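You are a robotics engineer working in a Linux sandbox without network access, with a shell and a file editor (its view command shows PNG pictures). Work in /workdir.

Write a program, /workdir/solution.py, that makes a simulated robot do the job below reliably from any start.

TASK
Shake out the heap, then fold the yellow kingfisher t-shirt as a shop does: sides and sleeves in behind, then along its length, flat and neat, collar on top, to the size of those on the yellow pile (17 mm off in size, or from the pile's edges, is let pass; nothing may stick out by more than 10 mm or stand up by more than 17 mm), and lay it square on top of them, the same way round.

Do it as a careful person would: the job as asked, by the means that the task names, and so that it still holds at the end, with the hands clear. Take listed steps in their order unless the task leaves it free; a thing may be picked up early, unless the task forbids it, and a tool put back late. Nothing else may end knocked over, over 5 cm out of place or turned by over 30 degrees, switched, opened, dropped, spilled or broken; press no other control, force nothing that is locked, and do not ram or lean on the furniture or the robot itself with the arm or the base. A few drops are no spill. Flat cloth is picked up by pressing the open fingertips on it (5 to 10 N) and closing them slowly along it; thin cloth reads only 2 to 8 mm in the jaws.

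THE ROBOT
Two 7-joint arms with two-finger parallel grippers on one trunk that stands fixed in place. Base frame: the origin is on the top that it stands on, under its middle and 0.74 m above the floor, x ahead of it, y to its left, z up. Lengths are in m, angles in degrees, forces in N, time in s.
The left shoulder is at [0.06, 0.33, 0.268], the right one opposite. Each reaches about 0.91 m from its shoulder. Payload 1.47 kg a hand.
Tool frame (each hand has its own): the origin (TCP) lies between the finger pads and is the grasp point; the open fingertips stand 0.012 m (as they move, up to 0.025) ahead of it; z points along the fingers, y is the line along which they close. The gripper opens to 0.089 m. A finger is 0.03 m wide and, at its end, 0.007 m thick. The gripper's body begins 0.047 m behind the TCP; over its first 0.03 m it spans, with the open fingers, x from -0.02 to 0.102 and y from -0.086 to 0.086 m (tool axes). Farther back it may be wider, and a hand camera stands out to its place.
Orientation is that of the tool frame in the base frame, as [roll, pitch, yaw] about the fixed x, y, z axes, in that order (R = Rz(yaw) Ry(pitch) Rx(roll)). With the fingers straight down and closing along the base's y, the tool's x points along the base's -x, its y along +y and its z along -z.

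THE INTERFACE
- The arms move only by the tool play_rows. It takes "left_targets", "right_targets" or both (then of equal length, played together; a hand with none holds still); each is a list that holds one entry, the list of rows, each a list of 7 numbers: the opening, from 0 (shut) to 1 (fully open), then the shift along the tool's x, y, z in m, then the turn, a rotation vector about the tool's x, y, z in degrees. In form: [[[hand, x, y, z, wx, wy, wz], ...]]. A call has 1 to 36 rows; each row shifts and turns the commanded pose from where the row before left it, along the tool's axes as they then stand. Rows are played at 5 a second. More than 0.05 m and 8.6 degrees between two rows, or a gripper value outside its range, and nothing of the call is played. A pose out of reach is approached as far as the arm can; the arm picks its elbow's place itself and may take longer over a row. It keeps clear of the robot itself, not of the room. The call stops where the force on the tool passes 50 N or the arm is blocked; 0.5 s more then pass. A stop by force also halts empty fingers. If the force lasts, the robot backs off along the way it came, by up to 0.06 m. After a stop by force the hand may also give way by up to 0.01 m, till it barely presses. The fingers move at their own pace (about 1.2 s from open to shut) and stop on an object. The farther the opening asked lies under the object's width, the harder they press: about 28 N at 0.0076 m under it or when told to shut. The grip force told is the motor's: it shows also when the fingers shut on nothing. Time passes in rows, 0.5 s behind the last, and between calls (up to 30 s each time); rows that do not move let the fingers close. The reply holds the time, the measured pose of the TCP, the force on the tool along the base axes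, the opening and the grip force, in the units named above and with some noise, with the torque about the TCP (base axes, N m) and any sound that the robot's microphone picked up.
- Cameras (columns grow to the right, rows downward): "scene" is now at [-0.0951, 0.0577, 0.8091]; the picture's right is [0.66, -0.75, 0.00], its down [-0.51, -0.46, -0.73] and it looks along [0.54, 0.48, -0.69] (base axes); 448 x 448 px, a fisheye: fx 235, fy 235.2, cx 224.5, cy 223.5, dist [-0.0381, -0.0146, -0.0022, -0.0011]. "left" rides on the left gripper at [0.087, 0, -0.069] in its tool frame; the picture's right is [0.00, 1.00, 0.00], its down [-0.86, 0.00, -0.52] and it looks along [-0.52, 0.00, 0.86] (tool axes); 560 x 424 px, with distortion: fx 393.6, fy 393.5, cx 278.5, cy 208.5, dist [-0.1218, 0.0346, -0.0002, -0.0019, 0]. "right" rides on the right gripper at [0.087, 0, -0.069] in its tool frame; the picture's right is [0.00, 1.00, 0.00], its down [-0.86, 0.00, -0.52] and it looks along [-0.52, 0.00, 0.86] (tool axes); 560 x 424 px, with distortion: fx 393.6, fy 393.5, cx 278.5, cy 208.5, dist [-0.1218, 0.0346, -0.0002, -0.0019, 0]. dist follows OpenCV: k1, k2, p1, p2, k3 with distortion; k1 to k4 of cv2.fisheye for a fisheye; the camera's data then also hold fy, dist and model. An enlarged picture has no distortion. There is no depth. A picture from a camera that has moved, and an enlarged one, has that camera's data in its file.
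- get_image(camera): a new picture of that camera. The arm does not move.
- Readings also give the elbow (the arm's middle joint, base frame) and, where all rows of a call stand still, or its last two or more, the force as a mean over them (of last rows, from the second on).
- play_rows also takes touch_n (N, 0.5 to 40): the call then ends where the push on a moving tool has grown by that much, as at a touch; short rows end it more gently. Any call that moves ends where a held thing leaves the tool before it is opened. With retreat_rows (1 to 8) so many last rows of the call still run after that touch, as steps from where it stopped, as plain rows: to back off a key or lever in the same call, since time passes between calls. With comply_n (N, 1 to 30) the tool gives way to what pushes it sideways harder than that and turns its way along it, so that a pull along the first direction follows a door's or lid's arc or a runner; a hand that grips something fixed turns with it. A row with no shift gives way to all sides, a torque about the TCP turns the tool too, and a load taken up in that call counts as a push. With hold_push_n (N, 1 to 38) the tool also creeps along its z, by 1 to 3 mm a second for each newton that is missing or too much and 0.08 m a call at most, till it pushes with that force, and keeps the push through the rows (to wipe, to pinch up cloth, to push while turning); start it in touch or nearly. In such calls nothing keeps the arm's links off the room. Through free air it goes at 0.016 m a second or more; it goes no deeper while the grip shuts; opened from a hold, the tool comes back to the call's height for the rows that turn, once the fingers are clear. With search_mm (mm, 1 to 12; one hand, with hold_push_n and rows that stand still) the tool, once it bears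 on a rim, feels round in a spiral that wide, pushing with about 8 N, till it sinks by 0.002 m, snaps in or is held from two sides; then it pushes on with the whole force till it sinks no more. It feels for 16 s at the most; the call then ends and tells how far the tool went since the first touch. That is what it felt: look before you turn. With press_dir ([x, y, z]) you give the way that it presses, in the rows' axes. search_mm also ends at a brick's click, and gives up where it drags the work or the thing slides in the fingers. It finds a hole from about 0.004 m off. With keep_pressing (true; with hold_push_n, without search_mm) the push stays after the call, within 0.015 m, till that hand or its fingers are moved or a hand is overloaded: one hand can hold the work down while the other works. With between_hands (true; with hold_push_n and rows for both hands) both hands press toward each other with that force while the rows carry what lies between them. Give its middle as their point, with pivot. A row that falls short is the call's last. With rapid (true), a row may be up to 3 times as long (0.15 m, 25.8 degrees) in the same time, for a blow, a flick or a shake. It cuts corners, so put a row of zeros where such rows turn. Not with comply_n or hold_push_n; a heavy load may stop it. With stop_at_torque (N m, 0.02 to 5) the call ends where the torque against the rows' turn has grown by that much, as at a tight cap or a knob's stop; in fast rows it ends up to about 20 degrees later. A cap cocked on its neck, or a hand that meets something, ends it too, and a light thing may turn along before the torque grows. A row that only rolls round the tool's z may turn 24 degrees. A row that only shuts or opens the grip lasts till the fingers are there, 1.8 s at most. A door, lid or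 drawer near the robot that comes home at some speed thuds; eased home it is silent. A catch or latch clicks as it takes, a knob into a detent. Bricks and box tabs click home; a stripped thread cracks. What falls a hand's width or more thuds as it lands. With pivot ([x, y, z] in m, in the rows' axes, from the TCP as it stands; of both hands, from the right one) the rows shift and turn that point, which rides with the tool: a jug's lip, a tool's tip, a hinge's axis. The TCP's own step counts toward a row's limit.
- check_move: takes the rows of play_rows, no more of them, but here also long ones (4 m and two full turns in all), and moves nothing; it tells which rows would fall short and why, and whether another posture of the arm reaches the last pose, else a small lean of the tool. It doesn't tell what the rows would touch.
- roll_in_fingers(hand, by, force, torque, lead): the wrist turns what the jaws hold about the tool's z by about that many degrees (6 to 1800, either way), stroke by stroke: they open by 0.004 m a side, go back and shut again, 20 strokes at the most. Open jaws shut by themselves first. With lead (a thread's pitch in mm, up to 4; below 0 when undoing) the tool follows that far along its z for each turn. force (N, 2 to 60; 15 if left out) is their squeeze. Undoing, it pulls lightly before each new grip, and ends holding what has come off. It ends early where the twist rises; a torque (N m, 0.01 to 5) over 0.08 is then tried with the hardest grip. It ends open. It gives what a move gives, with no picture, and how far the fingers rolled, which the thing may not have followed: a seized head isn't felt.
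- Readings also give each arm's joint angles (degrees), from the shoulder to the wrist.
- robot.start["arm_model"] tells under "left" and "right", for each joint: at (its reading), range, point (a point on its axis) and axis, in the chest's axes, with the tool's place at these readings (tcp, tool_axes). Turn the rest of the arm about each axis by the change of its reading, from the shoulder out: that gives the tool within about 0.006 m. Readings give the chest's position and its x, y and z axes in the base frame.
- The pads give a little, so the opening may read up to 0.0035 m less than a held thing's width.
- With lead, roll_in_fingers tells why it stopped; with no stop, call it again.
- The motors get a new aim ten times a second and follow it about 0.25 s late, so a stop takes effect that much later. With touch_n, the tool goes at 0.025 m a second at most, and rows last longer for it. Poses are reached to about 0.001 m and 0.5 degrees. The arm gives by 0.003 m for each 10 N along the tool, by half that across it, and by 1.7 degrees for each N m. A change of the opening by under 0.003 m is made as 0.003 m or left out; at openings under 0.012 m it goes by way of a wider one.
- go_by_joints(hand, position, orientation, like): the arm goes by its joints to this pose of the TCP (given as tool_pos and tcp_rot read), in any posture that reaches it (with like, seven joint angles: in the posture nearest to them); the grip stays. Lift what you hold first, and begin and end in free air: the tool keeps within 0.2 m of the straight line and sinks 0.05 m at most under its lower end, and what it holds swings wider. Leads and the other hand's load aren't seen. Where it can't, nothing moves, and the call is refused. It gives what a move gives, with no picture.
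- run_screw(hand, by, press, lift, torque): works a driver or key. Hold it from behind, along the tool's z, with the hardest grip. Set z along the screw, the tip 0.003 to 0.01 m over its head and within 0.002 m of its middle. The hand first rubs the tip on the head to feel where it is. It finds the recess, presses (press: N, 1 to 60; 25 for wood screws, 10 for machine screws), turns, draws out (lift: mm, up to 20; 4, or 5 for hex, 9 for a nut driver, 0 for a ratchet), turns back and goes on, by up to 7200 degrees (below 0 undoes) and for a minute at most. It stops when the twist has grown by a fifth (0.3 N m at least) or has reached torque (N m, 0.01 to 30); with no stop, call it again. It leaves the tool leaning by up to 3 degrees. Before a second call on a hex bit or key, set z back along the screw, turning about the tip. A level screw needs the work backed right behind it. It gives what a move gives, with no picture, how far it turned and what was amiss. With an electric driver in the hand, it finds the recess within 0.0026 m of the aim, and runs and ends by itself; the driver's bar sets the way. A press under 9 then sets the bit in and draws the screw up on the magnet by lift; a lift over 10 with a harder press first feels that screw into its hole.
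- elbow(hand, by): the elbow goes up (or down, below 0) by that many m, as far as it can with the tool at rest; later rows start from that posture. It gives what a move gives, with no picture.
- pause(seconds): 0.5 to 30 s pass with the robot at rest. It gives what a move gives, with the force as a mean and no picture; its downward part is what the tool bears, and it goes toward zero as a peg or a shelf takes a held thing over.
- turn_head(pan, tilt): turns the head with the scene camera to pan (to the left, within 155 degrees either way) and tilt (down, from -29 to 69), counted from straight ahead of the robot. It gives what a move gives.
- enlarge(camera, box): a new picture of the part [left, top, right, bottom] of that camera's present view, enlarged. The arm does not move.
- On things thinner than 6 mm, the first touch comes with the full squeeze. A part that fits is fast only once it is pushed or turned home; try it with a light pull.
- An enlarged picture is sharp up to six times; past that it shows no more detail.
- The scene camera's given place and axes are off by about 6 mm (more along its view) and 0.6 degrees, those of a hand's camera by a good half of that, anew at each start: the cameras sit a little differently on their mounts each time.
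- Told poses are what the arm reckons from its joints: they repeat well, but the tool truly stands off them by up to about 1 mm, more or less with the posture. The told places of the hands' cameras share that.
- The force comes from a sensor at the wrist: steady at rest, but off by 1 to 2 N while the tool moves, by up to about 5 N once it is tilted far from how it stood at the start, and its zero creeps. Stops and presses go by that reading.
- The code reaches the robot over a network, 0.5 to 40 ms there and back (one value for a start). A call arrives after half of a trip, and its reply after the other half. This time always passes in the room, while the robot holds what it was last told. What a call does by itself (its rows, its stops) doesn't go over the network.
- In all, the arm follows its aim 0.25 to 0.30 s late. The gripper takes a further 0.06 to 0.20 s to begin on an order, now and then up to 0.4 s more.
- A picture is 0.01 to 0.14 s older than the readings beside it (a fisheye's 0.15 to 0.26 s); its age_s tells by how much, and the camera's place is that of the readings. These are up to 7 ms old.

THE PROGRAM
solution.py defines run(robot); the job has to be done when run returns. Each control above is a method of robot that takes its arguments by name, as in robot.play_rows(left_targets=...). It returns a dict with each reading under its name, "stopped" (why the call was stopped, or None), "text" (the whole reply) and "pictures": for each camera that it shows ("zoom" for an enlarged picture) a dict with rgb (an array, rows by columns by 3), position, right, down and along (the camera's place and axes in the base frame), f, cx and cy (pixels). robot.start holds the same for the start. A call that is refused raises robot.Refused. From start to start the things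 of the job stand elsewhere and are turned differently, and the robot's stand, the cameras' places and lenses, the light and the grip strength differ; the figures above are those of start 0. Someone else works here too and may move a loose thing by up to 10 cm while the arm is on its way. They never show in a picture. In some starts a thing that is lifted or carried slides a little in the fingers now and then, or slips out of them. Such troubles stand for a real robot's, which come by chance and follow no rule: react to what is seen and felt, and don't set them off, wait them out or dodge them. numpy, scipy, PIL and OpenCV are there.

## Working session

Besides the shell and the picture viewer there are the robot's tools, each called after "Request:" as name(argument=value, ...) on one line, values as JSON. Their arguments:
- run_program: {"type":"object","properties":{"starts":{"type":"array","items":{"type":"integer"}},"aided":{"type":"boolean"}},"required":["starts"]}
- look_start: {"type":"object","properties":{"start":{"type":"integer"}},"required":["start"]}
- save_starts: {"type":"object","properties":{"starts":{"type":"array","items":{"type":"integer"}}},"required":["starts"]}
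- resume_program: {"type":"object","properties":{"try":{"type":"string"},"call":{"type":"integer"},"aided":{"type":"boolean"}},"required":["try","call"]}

Start 0 reads:
clock: 0.0
left_tool_pos: [0.4251, 0.3919, 0.2847]
left_tcp_rot: [180.0, 0.0, -180.0]
left_ft_force: [0.0, 0.0, 0.0]
left_wrist_torque: [0.0, 0.0, 0.0]
left_opening: 0.0887
left_grasp_force: 0.1
left_joint angles: [-63.1, -30.8, 43.4, 127.5, 21.1, 76.8, 150.9]
left_elbow: [0.0389, 0.209, 0.5391]
right_tool_pos: [0.5007, -0.003, 0.3144]
right_tcp_rot: [-180.0, 0.0, 180.0]
right_ft_force: [0.0, 0.0, 0.0]
right_wrist_torque: [0.0, 0.0, 0.0]
right_opening: 0.0887
right_grasp_force: 0.1
right_joint angles: [19.5, 14.9, 20.3, 85.0, -5.2, 81.0, -140.0]
right_elbow: [0.1701, -0.2719, 0.539]
chest position: [0.0002, -0.0, 0.268]
chest axes: [[1.0, -0.0002, 0.0], [0.0002, 1.0, 0.0], [0.0, 0.0, 1.0]]
head pan, tilt: [41.6, 43.5]
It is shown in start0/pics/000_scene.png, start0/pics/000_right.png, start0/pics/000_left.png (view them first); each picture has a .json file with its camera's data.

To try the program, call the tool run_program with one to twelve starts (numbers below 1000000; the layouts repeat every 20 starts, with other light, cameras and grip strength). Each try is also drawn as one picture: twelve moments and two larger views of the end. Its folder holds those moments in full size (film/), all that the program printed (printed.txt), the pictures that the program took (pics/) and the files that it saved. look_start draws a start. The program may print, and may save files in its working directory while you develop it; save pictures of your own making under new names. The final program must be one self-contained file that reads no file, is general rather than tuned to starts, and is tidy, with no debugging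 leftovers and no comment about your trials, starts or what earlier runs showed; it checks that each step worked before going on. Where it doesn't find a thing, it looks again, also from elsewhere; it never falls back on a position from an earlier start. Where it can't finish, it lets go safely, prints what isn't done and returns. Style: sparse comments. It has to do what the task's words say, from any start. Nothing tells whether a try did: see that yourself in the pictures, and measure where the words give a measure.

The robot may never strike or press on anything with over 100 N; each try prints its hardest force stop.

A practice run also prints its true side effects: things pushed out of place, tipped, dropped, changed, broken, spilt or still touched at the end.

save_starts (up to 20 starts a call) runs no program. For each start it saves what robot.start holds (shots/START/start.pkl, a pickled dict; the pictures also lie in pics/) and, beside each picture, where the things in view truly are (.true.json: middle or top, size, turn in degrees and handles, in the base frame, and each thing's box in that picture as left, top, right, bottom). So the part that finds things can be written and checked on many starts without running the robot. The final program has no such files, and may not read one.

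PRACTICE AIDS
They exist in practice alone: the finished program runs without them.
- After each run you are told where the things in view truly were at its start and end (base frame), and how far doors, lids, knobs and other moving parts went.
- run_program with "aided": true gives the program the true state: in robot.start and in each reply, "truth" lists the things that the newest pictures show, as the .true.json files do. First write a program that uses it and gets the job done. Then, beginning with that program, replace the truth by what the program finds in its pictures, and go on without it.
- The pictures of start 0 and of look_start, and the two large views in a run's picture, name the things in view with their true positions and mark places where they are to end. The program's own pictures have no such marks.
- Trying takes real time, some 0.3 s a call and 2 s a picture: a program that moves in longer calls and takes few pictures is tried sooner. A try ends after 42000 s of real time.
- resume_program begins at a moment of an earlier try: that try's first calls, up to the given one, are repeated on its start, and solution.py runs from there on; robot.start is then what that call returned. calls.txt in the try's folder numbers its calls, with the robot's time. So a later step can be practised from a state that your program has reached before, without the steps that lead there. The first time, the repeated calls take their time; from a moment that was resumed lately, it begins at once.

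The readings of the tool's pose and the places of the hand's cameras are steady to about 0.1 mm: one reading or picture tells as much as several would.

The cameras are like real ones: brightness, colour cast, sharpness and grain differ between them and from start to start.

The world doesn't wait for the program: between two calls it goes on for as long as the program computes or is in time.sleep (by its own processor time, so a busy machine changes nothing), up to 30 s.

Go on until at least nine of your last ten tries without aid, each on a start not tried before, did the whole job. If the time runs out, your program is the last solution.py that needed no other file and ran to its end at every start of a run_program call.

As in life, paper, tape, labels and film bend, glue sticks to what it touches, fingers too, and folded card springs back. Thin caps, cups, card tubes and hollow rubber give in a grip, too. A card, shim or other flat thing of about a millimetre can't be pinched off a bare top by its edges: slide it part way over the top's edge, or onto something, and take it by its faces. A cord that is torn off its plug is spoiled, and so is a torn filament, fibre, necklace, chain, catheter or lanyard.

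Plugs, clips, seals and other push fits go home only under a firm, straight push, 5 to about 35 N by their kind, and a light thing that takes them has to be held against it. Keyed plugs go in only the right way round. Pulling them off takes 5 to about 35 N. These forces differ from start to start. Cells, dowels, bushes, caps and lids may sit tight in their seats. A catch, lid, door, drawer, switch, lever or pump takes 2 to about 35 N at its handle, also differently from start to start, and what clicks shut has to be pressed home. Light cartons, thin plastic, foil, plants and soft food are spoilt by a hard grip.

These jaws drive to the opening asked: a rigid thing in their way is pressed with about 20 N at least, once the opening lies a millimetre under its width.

```bash
cd /workdir; ls -laR . | head -50; cat start0/pics/*.json; nproc; free -g; python3 -c "import sys; print(sys.version)"; pip list 2>/dev/null | head -100
```

```text
.:
total 16
drwxr-xr-x  4 agent agent 4096 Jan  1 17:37 .
drwxr-xr-x 22 root  root  4096 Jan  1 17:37 ..
drwxr-xr-x  2 agent agent 4096 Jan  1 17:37 pics
drwxr-xr-x  3 agent agent 4096 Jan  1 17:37 start0

./pics:
total 8
drwxr-xr-x 2 agent agent 4096 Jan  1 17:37 .
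drwxr-xr-x 4 agent agent 4096 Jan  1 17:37 ..

./start0:
total 12
drwxr-xr-x 3 agent agent 4096 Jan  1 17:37 .
drwxr-xr-x 4 agent agent 4096 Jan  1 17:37 ..
drwxr-xr-x 2 agent agent 4096 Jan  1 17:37 pics

./start0/pics:
total 832
drwxr-xr-x 2 agent agent   4096 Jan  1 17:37 .
drwxr-xr-x 3 agent agent   4096 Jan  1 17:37 ..
-rw-r--r-- 1 agent agent    275 Jan  1  1970 000_left.json
-rw-r--r-- 1 agent agent 287633 Jan  1  1970 000_left.png
-rw-r--r-- 1 agent agent    278 Jan  1  1970 000_right.json
-rw-r--r-- 1 agent agent 255714 Jan  1  1970 000_right.png
-rw-r--r-- 1 agent agent    278 Jan  1  1970 000_scene.json
-rw-r--r-- 1 agent agent 279176 Jan  1  1970 000_scene.png
{"position": [0.3383, 0.3921, 0.3546], "right": [0.001, 1.0, -0.0005], "down": [0.8561, -0.0007, 0.5168], "along": [0.5168, -0.001, -0.8561], "f": 393.6, "cx": 278.5, "cy": 208.5, "fy": 393.5, "dist": [-0.1218, 0.0346, -0.0002, -0.0019, 0], "model": "radial", "age_s": 0.021}{"position": [0.4133, -0.0031, 0.3838], "right": [0.0011, 1.0, -0.0004], "down": [0.8559, -0.0008, 0.5172], "along": [0.5172, -0.0009, -0.8559], "f": 393.6, "cx": 278.5, "cy": 208.5, "fy": 393.5, "dist": [-0.1218, 0.0346, -0.0002, -0.0019, 0], "model": "radial", "age_s": 0.043}{"position": [-0.0951, 0.0577, 0.8091], "right": [0.6642, -0.7475, 0.0], "down": [-0.5147, -0.4573, -0.7253], "along": [0.5422, 0.4817, -0.6885], "f": 235.0, "cx": 224.5, "cy": 223.5, "fy": 235.2, "dist": [-0.0381, -0.0146, -0.0022, -0.0011], "model": "fisheye", "age_s": 0.233}2
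               total        used        free      shared  buff/cache   available
Mem:               3           0           3           0           0           3
Swap:              0           0           0
3.13.15 (main, Aug  5 2026, 12:25:43) [GCC 15.3.0]
```

View /workdir/start0/pics/000_scene.png

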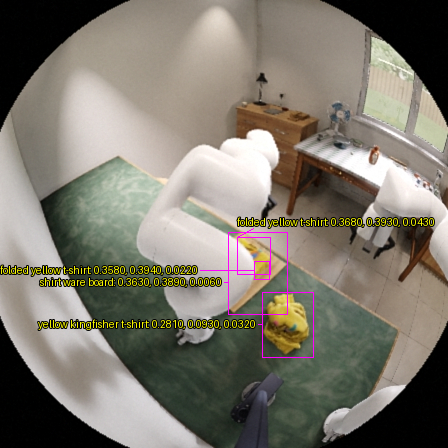

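View /workdir/start0/pics/000_right.png

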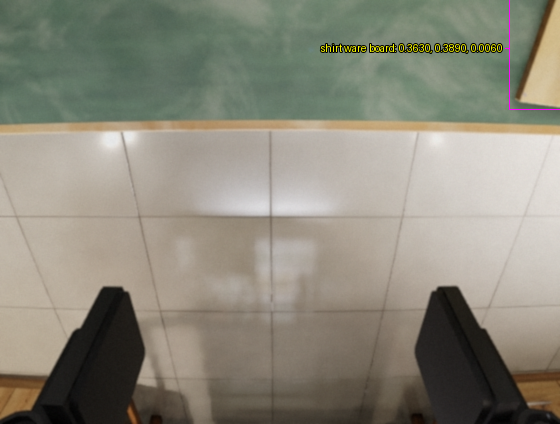

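View /workdir/start0/pics/000_left.png

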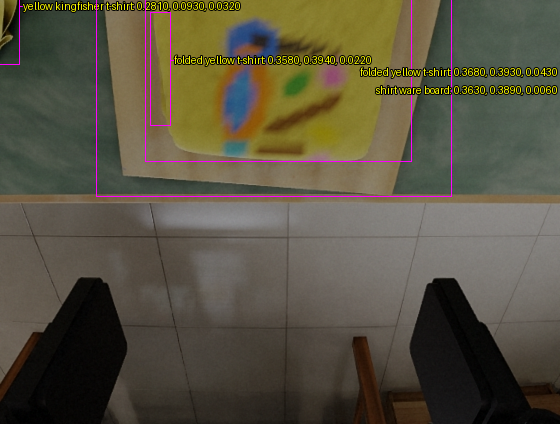

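Request:
save_starts(starts=[0,1,2,3,4,5,6,7,8,9,10,11,12,13,14,15,16,17,18,19])

```text
shots/0: start.pkl, pics/000_scene.true.json, pics/000_right.true.json, pics/000_left.true.json
shots/1: start.pkl, pics/000_scene.true.json, pics/000_right.true.json, pics/000_left.true.json
shots/2: start.pkl, pics/000_scene.true.json, pics/000_right.true.json, pics/000_left.true.json
shots/3: start.pkl, pics/000_scene.true.json, pics/000_right.true.json, pics/000_left.true.json
shots/4: start.pkl, pics/000_scene.true.json, pics/000_right.true.json, pics/000_left.true.json
shots/5: start.pkl, pics/000_scene.true.json, pics/000_right.true.json, pics/000_left.true.json
shots/6: start.pkl, pics/000_scene.true.json, pics/000_right.true.json, pics/000_left.true.json
shots/7: start.pkl, pics/000_scene.true.json, pics/000_right.true.json, pics/000_left.true.json
shots/8: start.pkl, pics/000_scene.true.json, pics/000_right.true.json, pics/000_left.true.json
shots/9: start.pkl, pics/000_scene.true.json, pics/000_right.true.json, pics/000_left.true.json
shots/10: start.pkl, pics/000_scene.true.json, pics/000_right.true.json, pics/000_left.true.json
shots/11: start.pkl, pics/000_scene.true.json, pics/000_right.true.json, pics/000_left.true.json
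shots/12: start.pkl, pics/000_scene.true.json, pics/000_right.true.json, pics/000_left.true.json
shots/13: start.pkl, pics/000_scene.true.json, pics/000_right.true.json, pics/000_left.true.json
shots/14: start.pkl, pics/000_scene.true.json, pics/000_right.true.json, pics/000_left.true.json
shots/15: start.pkl, pics/000_scene.true.json, pics/000_right.true.json, pics/000_left.true.json
shots/16: start.pkl, pics/000_scene.true.json, pics/000_right.true.json, pics/000_left.true.json
shots/17: start.pkl, pics/000_scene.true.json, pics/000_right.true.json, pics/000_left.true.json
shots/18: start.pkl, pics/000_scene.true.json, pics/000_right.true.json, pics/000_left.true.json
shots/19: start.pkl, pics/000_scene.true.json, pics/000_right.true.json, pics/000_left.true.json
```

```bash
cd /workdir; python3 -c "
import numpy, scipy, cv2, PIL
print(numpy.__version__, scipy.__version__, cv2.__version__, PIL.__version__)
import importlib
for m in ['matplotlib','mujoco','numba','torch','skimage','sklearn']:
    try:
        importlib.import_module(m); print(m,'ok')
    except Exception as e: print(m,'no')
"; which gcc g++ cc
```

```text
2.3.5 1.16.1 4.12.0 12.3.0
matplotlib no
mujoco ok
numba no
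torch no
skimage no
sklearn nowhich: no gcc in (/usr/local/sbin:/usr/local/bin:/usr/sbin:/usr/bin:/sbin:/bin)
which: no g++ in (/usr/local/sbin:/usr/local/bin:/usr/sbin:/usr/bin:/sbin:/bin)
which: no cc in (/usr/local/sbin:/usr/local/bin:/usr/sbin:/usr/bin:/sbin:/bin)
```

```bash
cd /workdir; ls shots/0 shots/0/pics; cat shots/0/pics/000_scene.true.json; echo; python3 -c "
import pickle, numpy as np
s=pickle.load(open('shots/0/start.pkl','rb'))
for k,v in s.items():
    if k=='pictures':
        for c,p in v.items():
            print(c,{a:(b.shape if a=='rgb' else b) for a,b in p.items()})
    else: print(k,':',v)
"
```

```text
shots/0:
pics
start.pkl

shots/0/pics:
000_left.json
000_left.png
000_left.true.json
000_right.json
000_right.png
000_right.true.json
000_scene.json
000_scene.png
000_scene.true.json
{"time_s": 0.0, "things": [{"name": "yellow kingfisher t-shirt", "centre": [0.281, 0.093, 0.032], "corners": [[0.398, 0.14, 0.008], [0.325, 0.191, 0.002], [0.181, 0.022, 0.004], [0.23, -0.008, 0.004]], "top_z": 0.111, "own_corners": [[0.285, 0.014, 0.001], [0.276, 0.086, 0.001], [0.379, 0.142, 0.001], [0.204, 0.038, 0.001]], "lies_open": 0.21, "neck": [0.303, 0.177, 0.005], "box": [262, 292, 313, 357]}, {"name": "folded yellow t-shirt", "centre": [0.368, 0.393, 0.043], "size": [0.189, 0.229, 0.021], "yaw": 86.0, "tilt": 0, "foot_top_z": [0.033, 0.054], "box": [237, 237, 270, 274]}, {"name": "folded yellow t-shirt", "centre": [0.358, 0.394, 0.022], "size": [0.189, 0.229, 0.021], "yaw": 84.0, "tilt": 0, "foot_top_z": [0.01, 0.034], "box": [254, 261, 269, 279]}, {"name": "shirt ware board", "centre": [0.363, 0.389, 0.006], "size": [0.27, 0.32, 0.012], "yaw": 85.0, "tilt": 0, "foot_top_z": [0.0, 0.012], "box": [228, 232, 287, 314]}]}
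stopped : None
text : clock: 0.0
left_tool_pos: [0.4251, 0.3919, 0.2847]
left_tcp_rot: [180.0, 0.0, -180.0]
left_ft_force: [0.0, 0.0, 0.0]
left_wrist_torque: [0.0, 0.0, 0.0]
left_opening: 0.0887
left_grasp_force: 0.1
left_joint angles: [-63.1, -30.8, 43.4, 127.5, 21.1, 76.8, 150.9]
left_elbow: [0.0389, 0.209, 0.5391]
right_tool_pos: [0.5007, -0.003, 0.3144]
right_tcp_rot: [-180.0, 0.0, 180.0]
right_ft_force: [0.0, 0.0, 0.0]
right_wrist_torque: [0.0, 0.0, 0.0]
right_opening: 0.0887
right_grasp_force: 0.1
right_joint angles: [19.5, 14.9, 20.3, 85.0, -5.2, 81.0, -140.0]
right_elbow: [0.1701, -0.2719, 0.539]
chest position: [0.0002, -0.0, 0.268]
chest axes: [[1.0, -0.0002, 0.0], [0.0002, 1.0, 0.0], [0.0, 0.0, 1.0]]
head pan, tilt: [41.6, 43.5]
clock : 0.0
left_tool_pos : [0.4251, 0.3919, 0.2847]
left_tcp_rot : [180.0, 0.0, -180.0]
left_ft_force : [0.0, 0.0, 0.0]
left_wrist_torque : [0.0, 0.0, 0.0]
left_opening : 0.0887
left_grasp_force : 0.1
left_joint angles : [-63.1, -30.8, 43.4, 127.5, 21.1, 76.8, 150.9]
left_elbow : [0.0389, 0.209, 0.5391]
right_tool_pos : [0.5007, -0.003, 0.3144]
right_tcp_rot : [-180.0, 0.0, 180.0]
right_ft_force : [0.0, 0.0, 0.0]
right_wrist_torque : [0.0, 0.0, 0.0]
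right_opening : 0.0887
right_grasp_force : 0.1
right_joint angles : [19.5, 14.9, 20.3, 85.0, -5.2, 81.0, -140.0]
right_elbow : [0.1701, -0.2719, 0.539]
chest position : [0.0002, -0.0, 0.268]
chest axes : [[1.0, -0.0002, 0.0], [0.0002, 1.0, 0.0], [0.0, 0.0, 1.0]]
head pan, tilt : [41.6, 43.5]
scene {'position': array([-0.0951,  0.0577,  0.8091]), 'right': array([ 0.6642, -0.7475,  0.    ]), 'down': array([-0.5147, -0.4573, -0.7253]), 'along': array([ 0.5422,  0.4817, -0.6885]), 'f': 235.0, 'cx': 224.5, 'cy': 223.5, 'fy': 235.2, 'dist': array([-0.0381, -0.0146, -0.0022, -0.0011]), 'model': 'fisheye', 'age_s': 0.233, 'rgb': (448, 448, 3)}
right {'position': array([ 0.4133, -0.0031,  0.3838]), 'right': array([ 1.1e-03,  1.0e+00, -4.0e-04]), 'down': array([ 8.559e-01, -8.000e-04,  5.172e-01]), 'along': array([ 0.5172, -0.0009, -0.8559]), 'f': 393.6, 'cx': 278.5, 'cy': 208.5, 'fy': 393.5, 'dist': array([-0.1218,  0.0346, -0.0002, -0.0019,  0.    ]), 'model': 'radial', 'age_s': 0.043, 'rgb': (424, 560, 3)}
left {'position': array([0.3383, 0.3921, 0.3546]), 'right': array([ 1.e-03,  1.e+00, -5.e-04]), 'down': array([ 8.561e-01, -7.000e-04,  5.168e-01]), 'along': array([ 0.5168, -0.001 , -0.8561]), 'f': 393.6, 'cx': 278.5, 'cy': 208.5, 'fy': 393.5, 'dist': array([-0.1218,  0.0346, -0.0002, -0.0019,  0.    ]), 'model': 'radial', 'age_s': 0.021, 'rgb': (424, 560, 3)}
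arm_model : {'left': {'at': [-63.11, -30.78, 43.38, 127.48, 21.14, 76.85, 150.92], 'range': [[-175.0, 175.0], [-116.0, 118.0], [-175.0, 175.0], [-3.0, 181.0], [-175.0, 175.0], [-95.0, 178.0], [-175.0, 175.0]], 'point': [[0.06, 0.33, 0.0], [0.06, 0.33, 0.0], [-0.0078, 0.1963, 0.2518], [0.0392, 0.2092, 0.2713], [0.3586, 0.3548, 0.2637], [0.3586, 0.3548, 0.2637], [0.425, 0.3918, 0.1667]], 'axis': [[0.0, 0.0, -1.0], [-0.8919, 0.4522, 0.0], [0.2314, 0.4564, -0.8592], [-0.3813, 0.855, 0.3515], [-0.851, -0.4732, 0.2277], [-0.4859, 0.874, 0.0003], [0.0003, -0.0002, 1.0]], 'slides': [False, False, False, False, False, False, False], 'tcp': [0.425, 0.3918, 0.0169], 'tool_axes': [[-1.0, 0.0001, 0.0003], [0.0001, 1.0, 0.0002], [-0.0003, 0.0002, -1.0]]}, 'right': {'at': [19.53, 14.87, 20.31, 85.05, -5.18, 80.98, -139.97], 'range': [[-175.0, 175.0], [-116.0, 118.0], [-175.0, 175.0], [-3.0, 181.0], [-175.0, 175.0], [-95.0, 178.0], [-175.0, 175.0]], 'point': [[0.06, -0.33, 0.0], [0.06, -0.33, 0.0], [0.1309, -0.3049, 0.2832], [0.1696, -0.2718, 0.2706], [0.4424, -0.0518, 0.2932], [0.4424, -0.0518, 0.2932], [0.5007, -0.0029, 0.1963]], 'axis': [[0.0, 0.0, 1.0], [-0.3343, 0.9425, 0.0], [0.2419, 0.0858, 0.9665], [-0.6296, 0.7718, 0.0891], [0.7564, 0.6352, -0.1564], [-0.6431, 0.7658, -0.0001], [0.0003, 0.0001, -1.0]], 'slides': [False, False, False, False, False, False, False], 'tcp': [0.5007, -0.0029, 0.0465], 'tool_axes': [[-1.0, 0.0001, -0.0003], [0.0001, 1.0, 0.0001], [0.0003, 0.0001, -1.0]]}}
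```

```bash
cd /workdir; python3 -c "
import json
for i in range(20):
    d=json.load(open(f'shots/{i}/pics/000_scene.true.json'))
    print(i, d)
" | cut -c1-1200
```

```text
0 {'time_s': 0.0, 'things': [{'name': 'yellow kingfisher t-shirt', 'centre': [0.281, 0.093, 0.032], 'corners': [[0.398, 0.14, 0.008], [0.325, 0.191, 0.002], [0.181, 0.022, 0.004], [0.23, -0.008, 0.004]], 'top_z': 0.111, 'own_corners': [[0.285, 0.014, 0.001], [0.276, 0.086, 0.001], [0.379, 0.142, 0.001], [0.204, 0.038, 0.001]], 'lies_open': 0.21, 'neck': [0.303, 0.177, 0.005], 'box': [262, 292, 313, 357]}, {'name': 'folded yellow t-shirt', 'centre': [0.368, 0.393, 0.043], 'size': [0.189, 0.229, 0.021], 'yaw': 86.0, 'tilt': 0, 'foot_top_z': [0.033, 0.054], 'box': [237, 237, 270, 274]}, {'name': 'folded yellow t-shirt', 'centre': [0.358, 0.394, 0.022], 'size': [0.189, 0.229, 0.021], 'yaw': 84.0, 'tilt': 0, 'foot_top_z': [0.01, 0.034], 'box': [254, 261, 269, 279]}, {'name': 'shirt ware board', 'centre': [0.363, 0.389, 0.006], 'size': [0.27, 0.32, 0.012], 'yaw': 85.0, 'tilt': 0, 'foot_top_z': [0.0, 0.012], 'box': [228, 232, 287, 314]}]}
1 {'time_s': 0.0, 'things': [{'name': 'yellow kingfisher t-shirt', 'centre': [0.299, 0.087, 0.032], 'corners': [[0.399, 0.158, 0.004], [0.35, 0.188, 0.004], [0.182, 0.039, 0.008], [0.255, -0.011, 0.002]], 'top_z': 0.111, 'own_corners': [[0.295, 0.166, 0.001], [0.304, 0.094, 0.001], [0.201, 0.038, 0.001], [0.376, 0.142, 0.001]], 'lies_open': 0.2, 'neck': [0.277, 0.003, 0.005], 'box': [261, 218, 308, 279]}, {'name': 'folded yellow t-shirt', 'centre': [0.341, 0.427, 0.043], 'size': [0.189, 0.229, 0.021], 'yaw': 96.0, 'tilt': 0, 'foot_top_z': [0.033, 0.054], 'box': [187, 164, 248, 214]}, {'name': 'folded yellow t-shirt', 'centre': [0.329, 0.418, 0.022], 'size': [0.189, 0.229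, 0.021], 'yaw': 94.0, 'tilt': 0, 'foot_top_z': [0.01, 0.034], 'box': [187, 183, 249, 219]}, {'name': 'shirt ware board', 'centre': [0.337, 0.422, 0.006], 'size': [0.27, 0.32, 0.012], 'yaw': 95.0, 'tilt': 0, 'foot_top_z': [0.0, 0.012], 'box': [177, 160, 265, 241]}]}
2 {'time_s': 0.0, 'things': [{'name': 'yellow kingfisher t-shirt', 'centre': [0.281, 0.093, 0.032], 'corners': [[0.398, 0.14, 0.008], [0.325, 0.191, 0.002], [0.181, 0.022, 0.004], [0.23, -0.008, 0.004]], 'top_z': 0.111, 'own_corners': [[0.285, 0.014, 0.001], [0.276, 0.086, 0.001], [0.379, 0.142, 0.001], [0.204, 0.038, 0.001]], 'lies_open': 0.21, 'neck': [0.303, 0.177, 0.005], 'box': [237, 260, 267, 294]}, {'name': 'folded yellow t-shirt', 'centre': [0.366, 0.402, 0.043], 'size': [0.189, 0.229, 0.021], 'yaw': 95.0, 'tilt': 0, 'foot_top_z': [0.033, 0.054], 'box': [150, 195, 192, 230]}, {'name': 'folded yellow t-shirt', 'centre': [0.354, 0.394, 0.022], 'size': [0.189, 0.229, 0.021], 'yaw': 93.0, 'tilt': 0, 'foot_top_z': [0.01, 0.034]}, {'name': 'shirt ware board', 'centre': [0.361, 0.397, 0.006], 'size': [0.27, 0.32, 0.012], 'yaw': 94.0, 'tilt': 0, 'foot_top_z': [0.0, 0.012], 'box': [145, 189, 192, 221]}]}
3 {'time_s': 0.0, 'things': [{'name': 'yellow kingfisher t-shirt', 'centre': [0.281, 0.093, 0.032], 'corners': [[0.398, 0.14, 0.008], [0.325, 0.191, 0.002], [0.181, 0.022, 0.004], [0.23, -0.008, 0.004]], 'top_z': 0.111, 'own_corners': [[0.285, 0.014, 0.001], [0.276, 0.086, 0.001], [0.379, 0.142, 0.001], [0.204, 0.038, 0.001]], 'lies_open': 0.21, 'neck': [0.303, 0.177, 0.005], 'box': [227, 287, 279, 348]}, {'name': 'folded yellow t-shirt', 'centre': [0.34, 0.417, 0.043], 'size': [0.189, 0.229, 0.021], 'yaw': 104.0, 'tilt': 0, 'foot_top_z': [0.033, 0.054], 'box': [177, 248, 205, 297]}, {'name': 'folded yellow t-shirt',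 'centre': [0.33, 0.405, 0.022], 'size': [0.189, 0.229, 0.021], 'yaw': 102.0, 'tilt': 0, 'foot_top_z': [0.01, 0.034], 'box': [180, 257, 207, 300]}, {'name': 'shirt ware board', 'centre': [0.336, 0.411, 0.006], 'size': [0.27, 0.32, 0.012], 'yaw': 103.0, 'tilt': 0, 'foot_top_z': [0.0, 0.012], 'box': [165, 245, 222, 318]}]}
4 {'time_s': 0.0, 'things': [{'name': 'yellow kingfisher t-shirt', 'centre': [0.299, 0.087, 0.032], 'corners': [[0.399, 0.157, 0.004], [0.35, 0.188, 0.004], [0.182, 0.039, 0.008], [0.255, -0.012, 0.002]], 'top_z': 0.111, 'own_corners': [[0.295, 0.166, 0.001], [0.304, 0.094, 0.001], [0.201, 0.038, 0.001], [0.376, 0.142, 0.001]], 'lies_open': 0.2, 'neck': [0.277, 0.003, 0.005], 'box': [232, 241, 283, 301]}, {'name': 'folded yellow t-shirt', 'centre': [0.34, 0.399, 0.043], 'size': [0.189, 0.229, 0.021], 'yaw': 84.0, 'tilt': 0, 'foot_top_z': [0.033, 0.054], 'box': [158, 200, 220, 252]}, {'name': 'folded yellow t-shirt', 'centre': [0.33, 0.401, 0.022], 'size': [0.189, 0.229, 0.021], 'yaw': 82.0, 'tilt': 0, 'foot_top_z': [0.01, 0.034], 'box': [160, 219, 220, 258]}, {'name': 'shirt ware board', 'centre': [0.334, 0.395, 0.006], 'size': [0.27, 0.32, 0.012], 'yaw': 83.0, 'tilt': 0, 'foot_top_z': [0.0, 0.012], 'box': [145, 195, 238, 279]}]}
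5 {'time_s': 0.0, 'things': [{'name': 'yellow kingfisher t-shirt', 'centre': [0.299, 0.087, 0.032], 'corners': [[0.399, 0.157, 0.004], [0.35, 0.188, 0.004], [0.182, 0.039, 0.008], [0.255, -0.012, 0.002]], 'top_z': 0.111, 'own_corners': [[0.295, 0.166, 0.001], [0.304, 0.094, 0.001], [0.201, 0.038, 0.001], [0.376, 0.142, 0.001]], 'lies_open': 0.2, 'neck': [0.277, 0.003, 0.005], 'box': [118, 194, 172, 245]}, {'name': 'folded yellow t-shirt', 'centre': [0.339, 0.43, 0.043], 'size': [0.189, 0.229, 0.021], 'yaw': 95.0, 'tilt': 0, 'foot_top_z': [0.033, 0.054], 'box': [57, 215, 90, 259]}, {'name': 'folded yellow t-shirt', 'centre': [0.327, 0.422, 0.022], 'size': [0.189, 0.229, 0.021], 'yaw': 92.0, 'tilt': 0, 'foot_top_z': [0.01, 0.034], 'box': [76, 217, 94, 268]}, {'name': 'shirt ware board', 'centre': [0.334, 0.424, 0.006], 'size': [0.27, 0.32, 0.012], 'yaw': 94.0, 'tilt': 0, 'foot_top_z': [0.0, 0.012], 'box': [54, 201, 113, 287]}]}
6 {'time_s': 0.0, 'things': [{'name': 'yellow kingfisher t-shirt', 'centre': [0.281, 0.093, 0.032], 'corners': [[0.398, 0.14, 0.008], [0.325, 0.191, 0.002], [0.181, 0.022, 0.004], [0.23, -0.008, 0.004]], 'top_z': 0.111, 'own_corners': [[0.285, 0.014, 0.001], [0.276, 0.086, 0.001], [0.379, 0.142, 0.001], [0.204, 0.038, 0.001]], 'lies_open': 0.21, 'neck': [0.303, 0.177, 0.005], 'box': [210, 282, 262, 342]}, {'name': 'folded yellow t-shirt', 'centre': [0.358, 0.394, 0.043], 'size': [0.189, 0.229, 0.021], 'yaw': 86.0, 'tilt': 0, 'foot_top_z': [0.033, 0.054], 'box': [136, 247, 195, 299]}, {'name': 'folded yellow t-shirt', 'centre': [0.348, 0.394, 0.022], 'size': [0.189, 0.229, 0.021], 'yaw': 84.0, 'tilt': 0, 'foot_top_z': [0.01, 0.034], 'box': [139, 260, 198, 304]}, {'name': 'shirt ware board', 'centre': [0.352, 0.389, 0.006], 'size': [0.27, 0.32, 0.012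], 'yaw': 85.0, 'tilt': 0, 'foot_top_z': [0.0, 0.012], 'box': [120, 240, 214, 324]}]}
7 {'time_s': 0.0, 'things': [{'name': 'yellow kingfisher t-shirt', 'centre': [0.299, 0.087, 0.032], 'corners': [[0.399, 0.157, 0.004], [0.35, 0.188, 0.004], [0.182, 0.039, 0.008], [0.255, -0.012, 0.002]], 'top_z': 0.111, 'own_corners': [[0.295, 0.166, 0.001], [0.304, 0.094, 0.001], [0.201, 0.038, 0.001], [0.376, 0.142, 0.001]], 'lies_open': 0.2, 'neck': [0.277, 0.003, 0.005], 'box': [271, 211, 318, 272]}, {'name': 'folded yellow t-shirt', 'centre': [0.362, 0.412, 0.043], 'size': [0.189, 0.229, 0.021], 'yaw': 90.0, 'tilt': 0, 'foot_top_z': [0.033, 0.054], 'box': [211, 148, 275, 199]}, {'name': 'folded yellow t-shirt', 'centre': [0.352, 0.409, 0.022], 'size': [0.189, 0.229, 0.021], 'yaw': 88.0, 'tilt': 0, 'foot_top_z': [0.01, 0.034], 'box': [212, 172, 275, 203]}, {'name': 'shirt ware board', 'centre': [0.357, 0.407, 0.006], 'size': [0.27, 0.32, 0.012], 'yaw': 89.0, 'tilt': 0, 'foot_top_z': [0.0, 0.012], 'box': [197, 143, 292, 225]}]}
8 {'time_s': 0.0, 'things': [{'name': 'yellow kingfisher t-shirt', 'centre': [0.281, 0.093, 0.032], 'corners': [[0.398, 0.141, 0.008], [0.325, 0.191, 0.002], [0.181, 0.022, 0.004], [0.23, -0.008, 0.004]], 'top_z': 0.111, 'own_corners': [[0.285, 0.014, 0.001], [0.276, 0.086, 0.001], [0.379, 0.142, 0.001], [0.204, 0.038, 0.001]], 'lies_open': 0.21, 'neck': [0.303, 0.177, 0.005], 'box': [274, 188, 319, 252]}, {'name': 'folded yellow t-shirt', 'centre': [0.351, 0.397, 0.043], 'size': [0.189, 0.229, 0.021], 'yaw': 87.0, 'tilt': 0, 'foot_top_z': [0.033, 0.054], 'box': [245, 129, 286, 178]}, {'name': 'folded yellow t-shirt', 'centre': [0.341, 0.397, 0.022], 'size': [0.189, 0.229, 0.021], 'yaw': 84.0, 'tilt': 0, 'foot_top_z': [0.01, 0.034], 'box': [250, 154, 285, 183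]}, {'name': 'shirt ware board', 'centre': [0.345, 0.393, 0.006], 'size': [0.27, 0.32, 0.012], 'yaw': 86.0, 'tilt': 0, 'foot_top_z': [0.0, 0.012], 'box': [230, 123, 303, 205]}]}
9 {'time_s': 0.0, 'things': [{'name': 'yellow kingfisher t-shirt', 'centre': [0.299, 0.087, 0.032], 'corners': [[0.399, 0.157, 0.004], [0.35, 0.188, 0.004], [0.182, 0.039, 0.008], [0.255, -0.012, 0.002]], 'top_z': 0.111, 'own_corners': [[0.295, 0.166, 0.001], [0.304, 0.094, 0.001], [0.201, 0.038, 0.001], [0.376, 0.142, 0.001]], 'lies_open': 0.2, 'neck': [0.277, 0.003, 0.005], 'box': [190, 284, 242, 338]}, {'name': 'folded yellow t-shirt', 'centre': [0.334, 0.427, 0.043], 'size': [0.189, 0.229, 0.021], 'yaw': 96.0, 'tilt': 0, 'foot_top_z': [0.033, 0.054], 'box': [106, 259, 160, 311]}, {'name': 'folded yellow t-shirt', 'centre': [0.322, 0.418, 0.022], 'size': [0.189, 0.229, 0.021], 'yaw': 93.0, 'tilt': 0, 'foot_top_z': [0.01, 0.034], 'box': [108, 264, 162, 315]}, {'name': 'shirt ware board', 'centre': [0.329, 0.422, 0.006], 'size': [0.27, 0.32, 0.012], 'yaw': 95.0, 'tilt': 0, 'foot_top_z': [0.0, 0.012], 'box': [97, 255, 177, 330]}]}
10 {'time_s': 0.0, 'things': [{'name': 'yellow kingfisher t-shirt', 'centre': [0.299, 0.087, 0.032], 'corners': [[0.399, 0.157, 0.004], [0.35, 0.188, 0.004], [0.182, 0.039, 0.008], [0.255, -0.012, 0.002]], 'top_z': 0.111, 'own_corners': [[0.295, 0.166, 0.001], [0.304, 0.094, 0.001], [0.201, 0.038, 0.001], [0.376, 0.142, 0.001]], 'lies_open': 0.2, 'neck': [0.277, 0.003, 0.005], 'box': [268, 184, 314, 245]}, {'name': 'folded yellow t-shirt', 'centre': [0.334, 0.391, 0.043], 'size': [0.189, 0.229, 0.021], 'yaw': 84.0, 'tilt': 0, 'foot_top_z': [0.033, 0.054], 'box': [238, 138, 266, 179]}, {'name': 'folded yellow t-shirt', 'centre': [0.324, 0.394, 0.022], 'size': [0.189, 0.229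, 0.021], 'yaw': 82.0, 'tilt': 0, 'foot_top_z': [0.01, 0.034], 'box': [227, 156, 267, 188]}, {'name': 'shirt ware board', 'centre': [0.328, 0.387, 0.006], 'size': [0.27, 0.32, 0.012], 'yaw': 83.0, 'tilt': 0, 'foot_top_z': [0.0, 0.012], 'box': [209, 132, 285, 210]}]}
11 {'time_s': 0.0, 'things': [{'name': 'yellow kingfisher t-shirt', 'centre': [0.281, 0.093, 0.032], 'corners': [[0.398, 0.14, 0.008], [0.325, 0.191, 0.002], [0.181, 0.022, 0.004], [0.23, -0.008, 0.004]], 'top_z': 0.111, 'own_corners': [[0.285, 0.014, 0.001], [0.276, 0.086, 0.001], [0.379, 0.142, 0.001], [0.204, 0.038, 0.001]], 'lies_open': 0.21, 'neck': [0.303, 0.177, 0.005], 'box': [272, 192, 316, 256]}, {'name': 'folded yellow t-shirt', 'centre': [0.334, 0.404, 0.043], 'size': [0.189, 0.229, 0.021], 'yaw': 89.0, 'tilt': 0, 'foot_top_z': [0.033, 0.054], 'box': [238, 133, 279, 183]}, {'name': 'folded yellow t-shirt', 'centre': [0.324, 0.402, 0.022], 'size': [0.189, 0.229, 0.021], 'yaw': 87.0, 'tilt': 0, 'foot_top_z': [0.01, 0.034], 'box': [242, 158, 278, 188]}, {'name': 'shirt ware board', 'centre': [0.329, 0.4, 0.006], 'size': [0.27, 0.32, 0.012], 'yaw': 88.0, 'tilt': 0, 'foot_top_z': [0.0, 0.012], 'box': [223, 127, 297, 210]}]}
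12 {'time_s': 0.0, 'things': [{'name': 'yellow kingfisher t-shirt', 'centre': [0.299, 0.087, 0.032], 'corners': [[0.399, 0.157, 0.004], [0.35, 0.188, 0.004], [0.182, 0.039, 0.008], [0.255, -0.012, 0.002]], 'top_z': 0.111, 'own_corners': [[0.295, 0.166, 0.001], [0.304, 0.094, 0.001], [0.201, 0.038, 0.001], [0.376, 0.142, 0.001]], 'lies_open': 0.2, 'neck': [0.277, 0.003, 0.005], 'box': [136, 185, 190, 239]}, {'name': 'folded yellow t-shirt', 'centre': [0.358, 0.388, 0.043], 'size': [0.189, 0.229, 0.021], 'yaw': 88.0, 'tilt': 0, 'foot_top_z': [0.033, 0.054], 'box': [70, 190, 109, 250]}, {'name': 'folded yellow t-shirt', 'centre': [0.348, 0.387, 0.022], 'size': [0.189, 0.229, 0.021], 'yaw': 85.0, 'tilt': 0, 'foot_top_z': [0.01, 0.034], 'box': [75, 193, 112, 252]}, {'name': 'shirt ware board', 'centre': [0.353, 0.384, 0.006], 'size': [0.27, 0.32, 0.012], 'yaw': 87.0, 'tilt': 0, 'foot_top_z': [0.0, 0.012], 'box': [69, 180, 126, 267]}]}
13 {'time_s': 0.0, 'things': [{'name': 'yellow kingfisher t-shirt', 'centre': [0.299, 0.087, 0.032], 'corners': [[0.399, 0.157, 0.004], [0.35, 0.188, 0.004], [0.182, 0.039, 0.008], [0.255, -0.012, 0.002]], 'top_z': 0.111, 'own_corners': [[0.295, 0.166, 0.001], [0.304, 0.094, 0.001], [0.201, 0.038, 0.001], [0.376, 0.142, 0.001]], 'lies_open': 0.2, 'neck': [0.277, 0.003, 0.005], 'box': [237, 291, 287, 352]}, {'name': 'folded yellow t-shirt', 'centre': [0.338, 0.424, 0.043], 'size': [0.189, 0.229, 0.021], 'yaw': 94.0, 'tilt': 0, 'foot_top_z': [0.033, 0.054], 'box': [159, 248, 218, 299]}, {'name': 'folded yellow t-shirt', 'centre': [0.326, 0.417, 0.022], 'size': [0.189, 0.229, 0.021], 'yaw': 91.0, 'tilt': 0, 'foot_top_z': [0.01, 0.034], 'box': [159, 263, 219, 303]}, {'name': 'shirt ware board', 'centre': [0.333, 0.419, 0.006], 'size': [0.27, 0.32, 0.012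], 'yaw': 93.0, 'tilt': 0, 'foot_top_z': [0.0, 0.012], 'box': [145, 242, 236, 324]}]}
14 {'time_s': 0.0, 'things': [{'name': 'yellow kingfisher t-shirt', 'centre': [0.281, 0.093, 0.032], 'corners': [[0.398, 0.14, 0.008], [0.325, 0.191, 0.002], [0.181, 0.022, 0.004], [0.23, -0.008, 0.004]], 'top_z': 0.111, 'own_corners': [[0.285, 0.014, 0.001], [0.276, 0.086, 0.001], [0.379, 0.142, 0.001], [0.204, 0.038, 0.001]], 'lies_open': 0.21, 'neck': [0.303, 0.177, 0.005], 'box': [251, 293, 303, 355]}, {'name': 'folded yellow t-shirt', 'centre': [0.337, 0.412, 0.043], 'size': [0.189, 0.229, 0.021], 'yaw': 81.0, 'tilt': 0, 'foot_top_z': [0.033, 0.054], 'box': [182, 244, 245, 295]}, {'name': 'folded yellow t-shirt', 'centre': [0.327, 0.415, 0.022], 'size': [0.189, 0.229, 0.021], 'yaw': 78.0, 'tilt': 0, 'foot_top_z': [0.01, 0.034], 'box': [183, 268, 245, 300]}, {'name': 'shirt ware board', 'centre': [0.331, 0.408, 0.006], 'size': [0.27, 0.32, 0.012], 'yaw': 79.0, 'tilt': 0, 'foot_top_z': [0.0, 0.012], 'box': [163, 238, 264, 320]}]}
15 {'time_s': 0.0, 'things': [{'name': 'yellow kingfisher t-shirt', 'centre': [0.299, 0.087, 0.032], 'corners': [[0.399, 0.158, 0.004], [0.35, 0.188, 0.004], [0.182, 0.039, 0.008], [0.255, -0.011, 0.002]], 'top_z': 0.111, 'own_corners': [[0.295, 0.166, 0.001], [0.304, 0.094, 0.001], [0.201, 0.038, 0.001], [0.376, 0.142, 0.001]], 'lies_open': 0.2, 'neck': [0.277, 0.003, 0.005], 'box': [137, 199, 193, 252]}, {'name': 'folded yellow t-shirt', 'centre': [0.354, 0.395, 0.043], 'size': [0.189, 0.229, 0.021], 'yaw': 95.0, 'tilt': 0, 'foot_top_z': [0.033, 0.054], 'box': [70, 202, 111, 254]}, {'name': 'folded yellow t-shirt', 'centre': [0.342, 0.387, 0.022], 'size': [0.189, 0.229, 0.021], 'yaw': 93.0, 'tilt': 0, 'foot_top_z': [0.01, 0.034], 'box': [94, 206, 114, 257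]}, {'name': 'shirt ware board', 'centre': [0.35, 0.39, 0.006], 'size': [0.27, 0.32, 0.012], 'yaw': 94.0, 'tilt': 0, 'foot_top_z': [0.0, 0.012], 'box': [67, 191, 131, 272]}]}
16 {'time_s': 0.0, 'things': [{'name': 'yellow kingfisher t-shirt', 'centre': [0.281, 0.093, 0.032], 'corners': [[0.398, 0.14, 0.008], [0.325, 0.191, 0.002], [0.181, 0.022, 0.004], [0.23, -0.008, 0.004]], 'top_z': 0.111, 'own_corners': [[0.285, 0.014, 0.001], [0.276, 0.086, 0.001], [0.379, 0.142, 0.001], [0.204, 0.038, 0.001]], 'lies_open': 0.21, 'neck': [0.303, 0.177, 0.005], 'box': [264, 271, 313, 336]}, {'name': 'folded yellow t-shirt', 'centre': [0.35, 0.413, 0.043], 'size': [0.189, 0.229, 0.021], 'yaw': 83.0, 'tilt': 0, 'foot_top_z': [0.033, 0.054], 'box': [205, 215, 267, 265]}, {'name': 'folded yellow t-shirt', 'centre': [0.34, 0.417, 0.022], 'size': [0.189, 0.229, 0.021], 'yaw': 81.0, 'tilt': 0, 'foot_top_z': [0.01, 0.034], 'box': [205, 240, 267, 270]}, {'name': 'shirt ware board', 'centre': [0.344, 0.409, 0.006], 'size': [0.27, 0.32, 0.012], 'yaw': 82.0, 'tilt': 0, 'foot_top_z': [0.0, 0.012], 'box': [185, 210, 284, 290]}]}
17 {'time_s': 0.0, 'things': [{'name': 'yellow kingfisher t-shirt', 'centre': [0.299, 0.087, 0.032], 'corners': [[0.399, 0.157, 0.004], [0.35, 0.188, 0.004], [0.182, 0.039, 0.008], [0.255, -0.012, 0.002]], 'top_z': 0.111, 'own_corners': [[0.295, 0.166, 0.001], [0.304, 0.094, 0.001], [0.201, 0.038, 0.001], [0.376, 0.142, 0.001]], 'lies_open': 0.2, 'neck': [0.277, 0.003, 0.005], 'box': [176, 210, 229, 266]}, {'name': 'folded yellow t-shirt', 'centre': [0.337, 0.408, 0.043], 'size': [0.189, 0.229, 0.021], 'yaw': 91.0, 'tilt': 0, 'foot_top_z': [0.033, 0.054], 'box': [99, 196, 145, 246]}, {'name': 'folded yellow t-shirt', 'centre': [0.327, 0.405, 0.022], 'size': [0.189, 0.229,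 0.021], 'yaw': 88.0, 'tilt': 0, 'foot_top_z': [0.01, 0.034], 'box': [101, 201, 149, 250]}, {'name': 'shirt ware board', 'centre': [0.332, 0.404, 0.006], 'size': [0.27, 0.32, 0.012], 'yaw': 90.0, 'tilt': 0, 'foot_top_z': [0.0, 0.012], 'box': [93, 191, 164, 266]}]}
18 {'time_s': 0.0, 'things': [{'name': 'yellow kingfisher t-shirt', 'centre': [0.299, 0.087, 0.032], 'corners': [[0.399, 0.157, 0.004], [0.35, 0.188, 0.004], [0.182, 0.039, 0.008], [0.255, -0.012, 0.002]], 'top_z': 0.111, 'own_corners': [[0.295, 0.166, 0.001], [0.304, 0.094, 0.001], [0.201, 0.038, 0.001], [0.376, 0.142, 0.001]], 'lies_open': 0.2, 'neck': [0.277, 0.003, 0.005], 'box': [177, 248, 231, 304]}, {'name': 'folded yellow t-shirt', 'centre': [0.335, 0.392, 0.043], 'size': [0.189, 0.229, 0.021], 'yaw': 97.0, 'tilt': 0, 'foot_top_z': [0.033, 0.054], 'box': [103, 231, 152, 283]}, {'name': 'folded yellow t-shirt', 'centre': [0.323, 0.383, 0.022], 'size': [0.189, 0.229, 0.021], 'yaw': 94.0, 'tilt': 0, 'foot_top_z': [0.01, 0.034], 'box': [105, 236, 156, 287]}, {'name': 'shirt ware board', 'centre': [0.33, 0.387, 0.006], 'size': [0.27, 0.32, 0.012], 'yaw': 95.0, 'tilt': 0, 'foot_top_z': [0.0, 0.012], 'box': [96, 227, 170, 303]}]}
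19 {'time_s': 0.0, 'things': [{'name': 'yellow kingfisher t-shirt', 'centre': [0.281, 0.093, 0.032], 'corners': [[0.398, 0.141, 0.008], [0.325, 0.191, 0.002], [0.181, 0.022, 0.004], [0.23, -0.008, 0.004]], 'top_z': 0.111, 'own_corners': [[0.285, 0.014, 0.001], [0.276, 0.086, 0.001], [0.379, 0.142, 0.001], [0.204, 0.038, 0.001]], 'lies_open': 0.21, 'neck': [0.303, 0.177, 0.005], 'box': [219, 261, 270, 322]}, {'name': 'folded yellow t-shirt', 'centre': [0.339, 0.413, 0.043], 'size': [0.189, 0.229, 0.021], 'yaw': 91.0, 'tilt': 0, 'foot_top_z': [0.033, 0.054], 'box': [141, 225, 200, 276]}, {'name': 'folded yellow t-shirt', 'centre': [0.329, 0.409, 0.022], 'size': [0.189, 0.229, 0.021], 'yaw': 88.0, 'tilt': 0, 'foot_top_z': [0.01, 0.034], 'box': [144, 238, 202, 280]}, {'name': 'shirt ware board', 'centre': [0.334, 0.408, 0.006], 'size': [0.27, 0.32, 0.012], 'yaw': 89.0, 'tilt': 0, 'foot_top_z': [0.0, 0.012], 'box': [131, 218, 218, 302]}]}
```

Request:
look_start(start=1)

```text
clock: 0.0
left_tool_pos: [0.3793, 0.2644, 0.3515]
left_tcp_rot: [179.9, -0.1, -180.0]
left_ft_force: [0.0, 0.0, 0.0]
left_wrist_torque: [0.0, 0.0, 0.0]
left_opening: 0.0888
left_grasp_force: 0.1
left_joint angles: [48.9, -33.9, -26.4, 123.5, -14.4, 87.7, -152.9]
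left_elbow: [-0.0041, 0.439, 0.5378]
right_tool_pos: [0.4618, -0.0264, 0.3261]
right_tcp_rot: [-180.0, 0.0, -180.0]
right_ft_force: [0.0, 0.0, 0.0]
right_wrist_torque: [0.0, 0.0, 0.0]
right_opening: 0.0888
right_grasp_force: 0.1
right_joint angles: [25.8, 4.9, 11.9, 95.1, -1.0, 80.1, -142.1]
right_elbow: [0.1241, -0.2871, 0.5563]
chest position: [0.0002, -0.0002, 0.2679]
chest axes: [[1.0, 0.0, 0.0], [0.0, 1.0, 0.0], [0.0, 0.0, 1.0]]
head pan, tilt: [37.8, 60.4]
pictures: runs/002_start1/pics/000_scene.png, runs/002_start1/pics/000_right.png, runs/002_start1/pics/000_left.png
```

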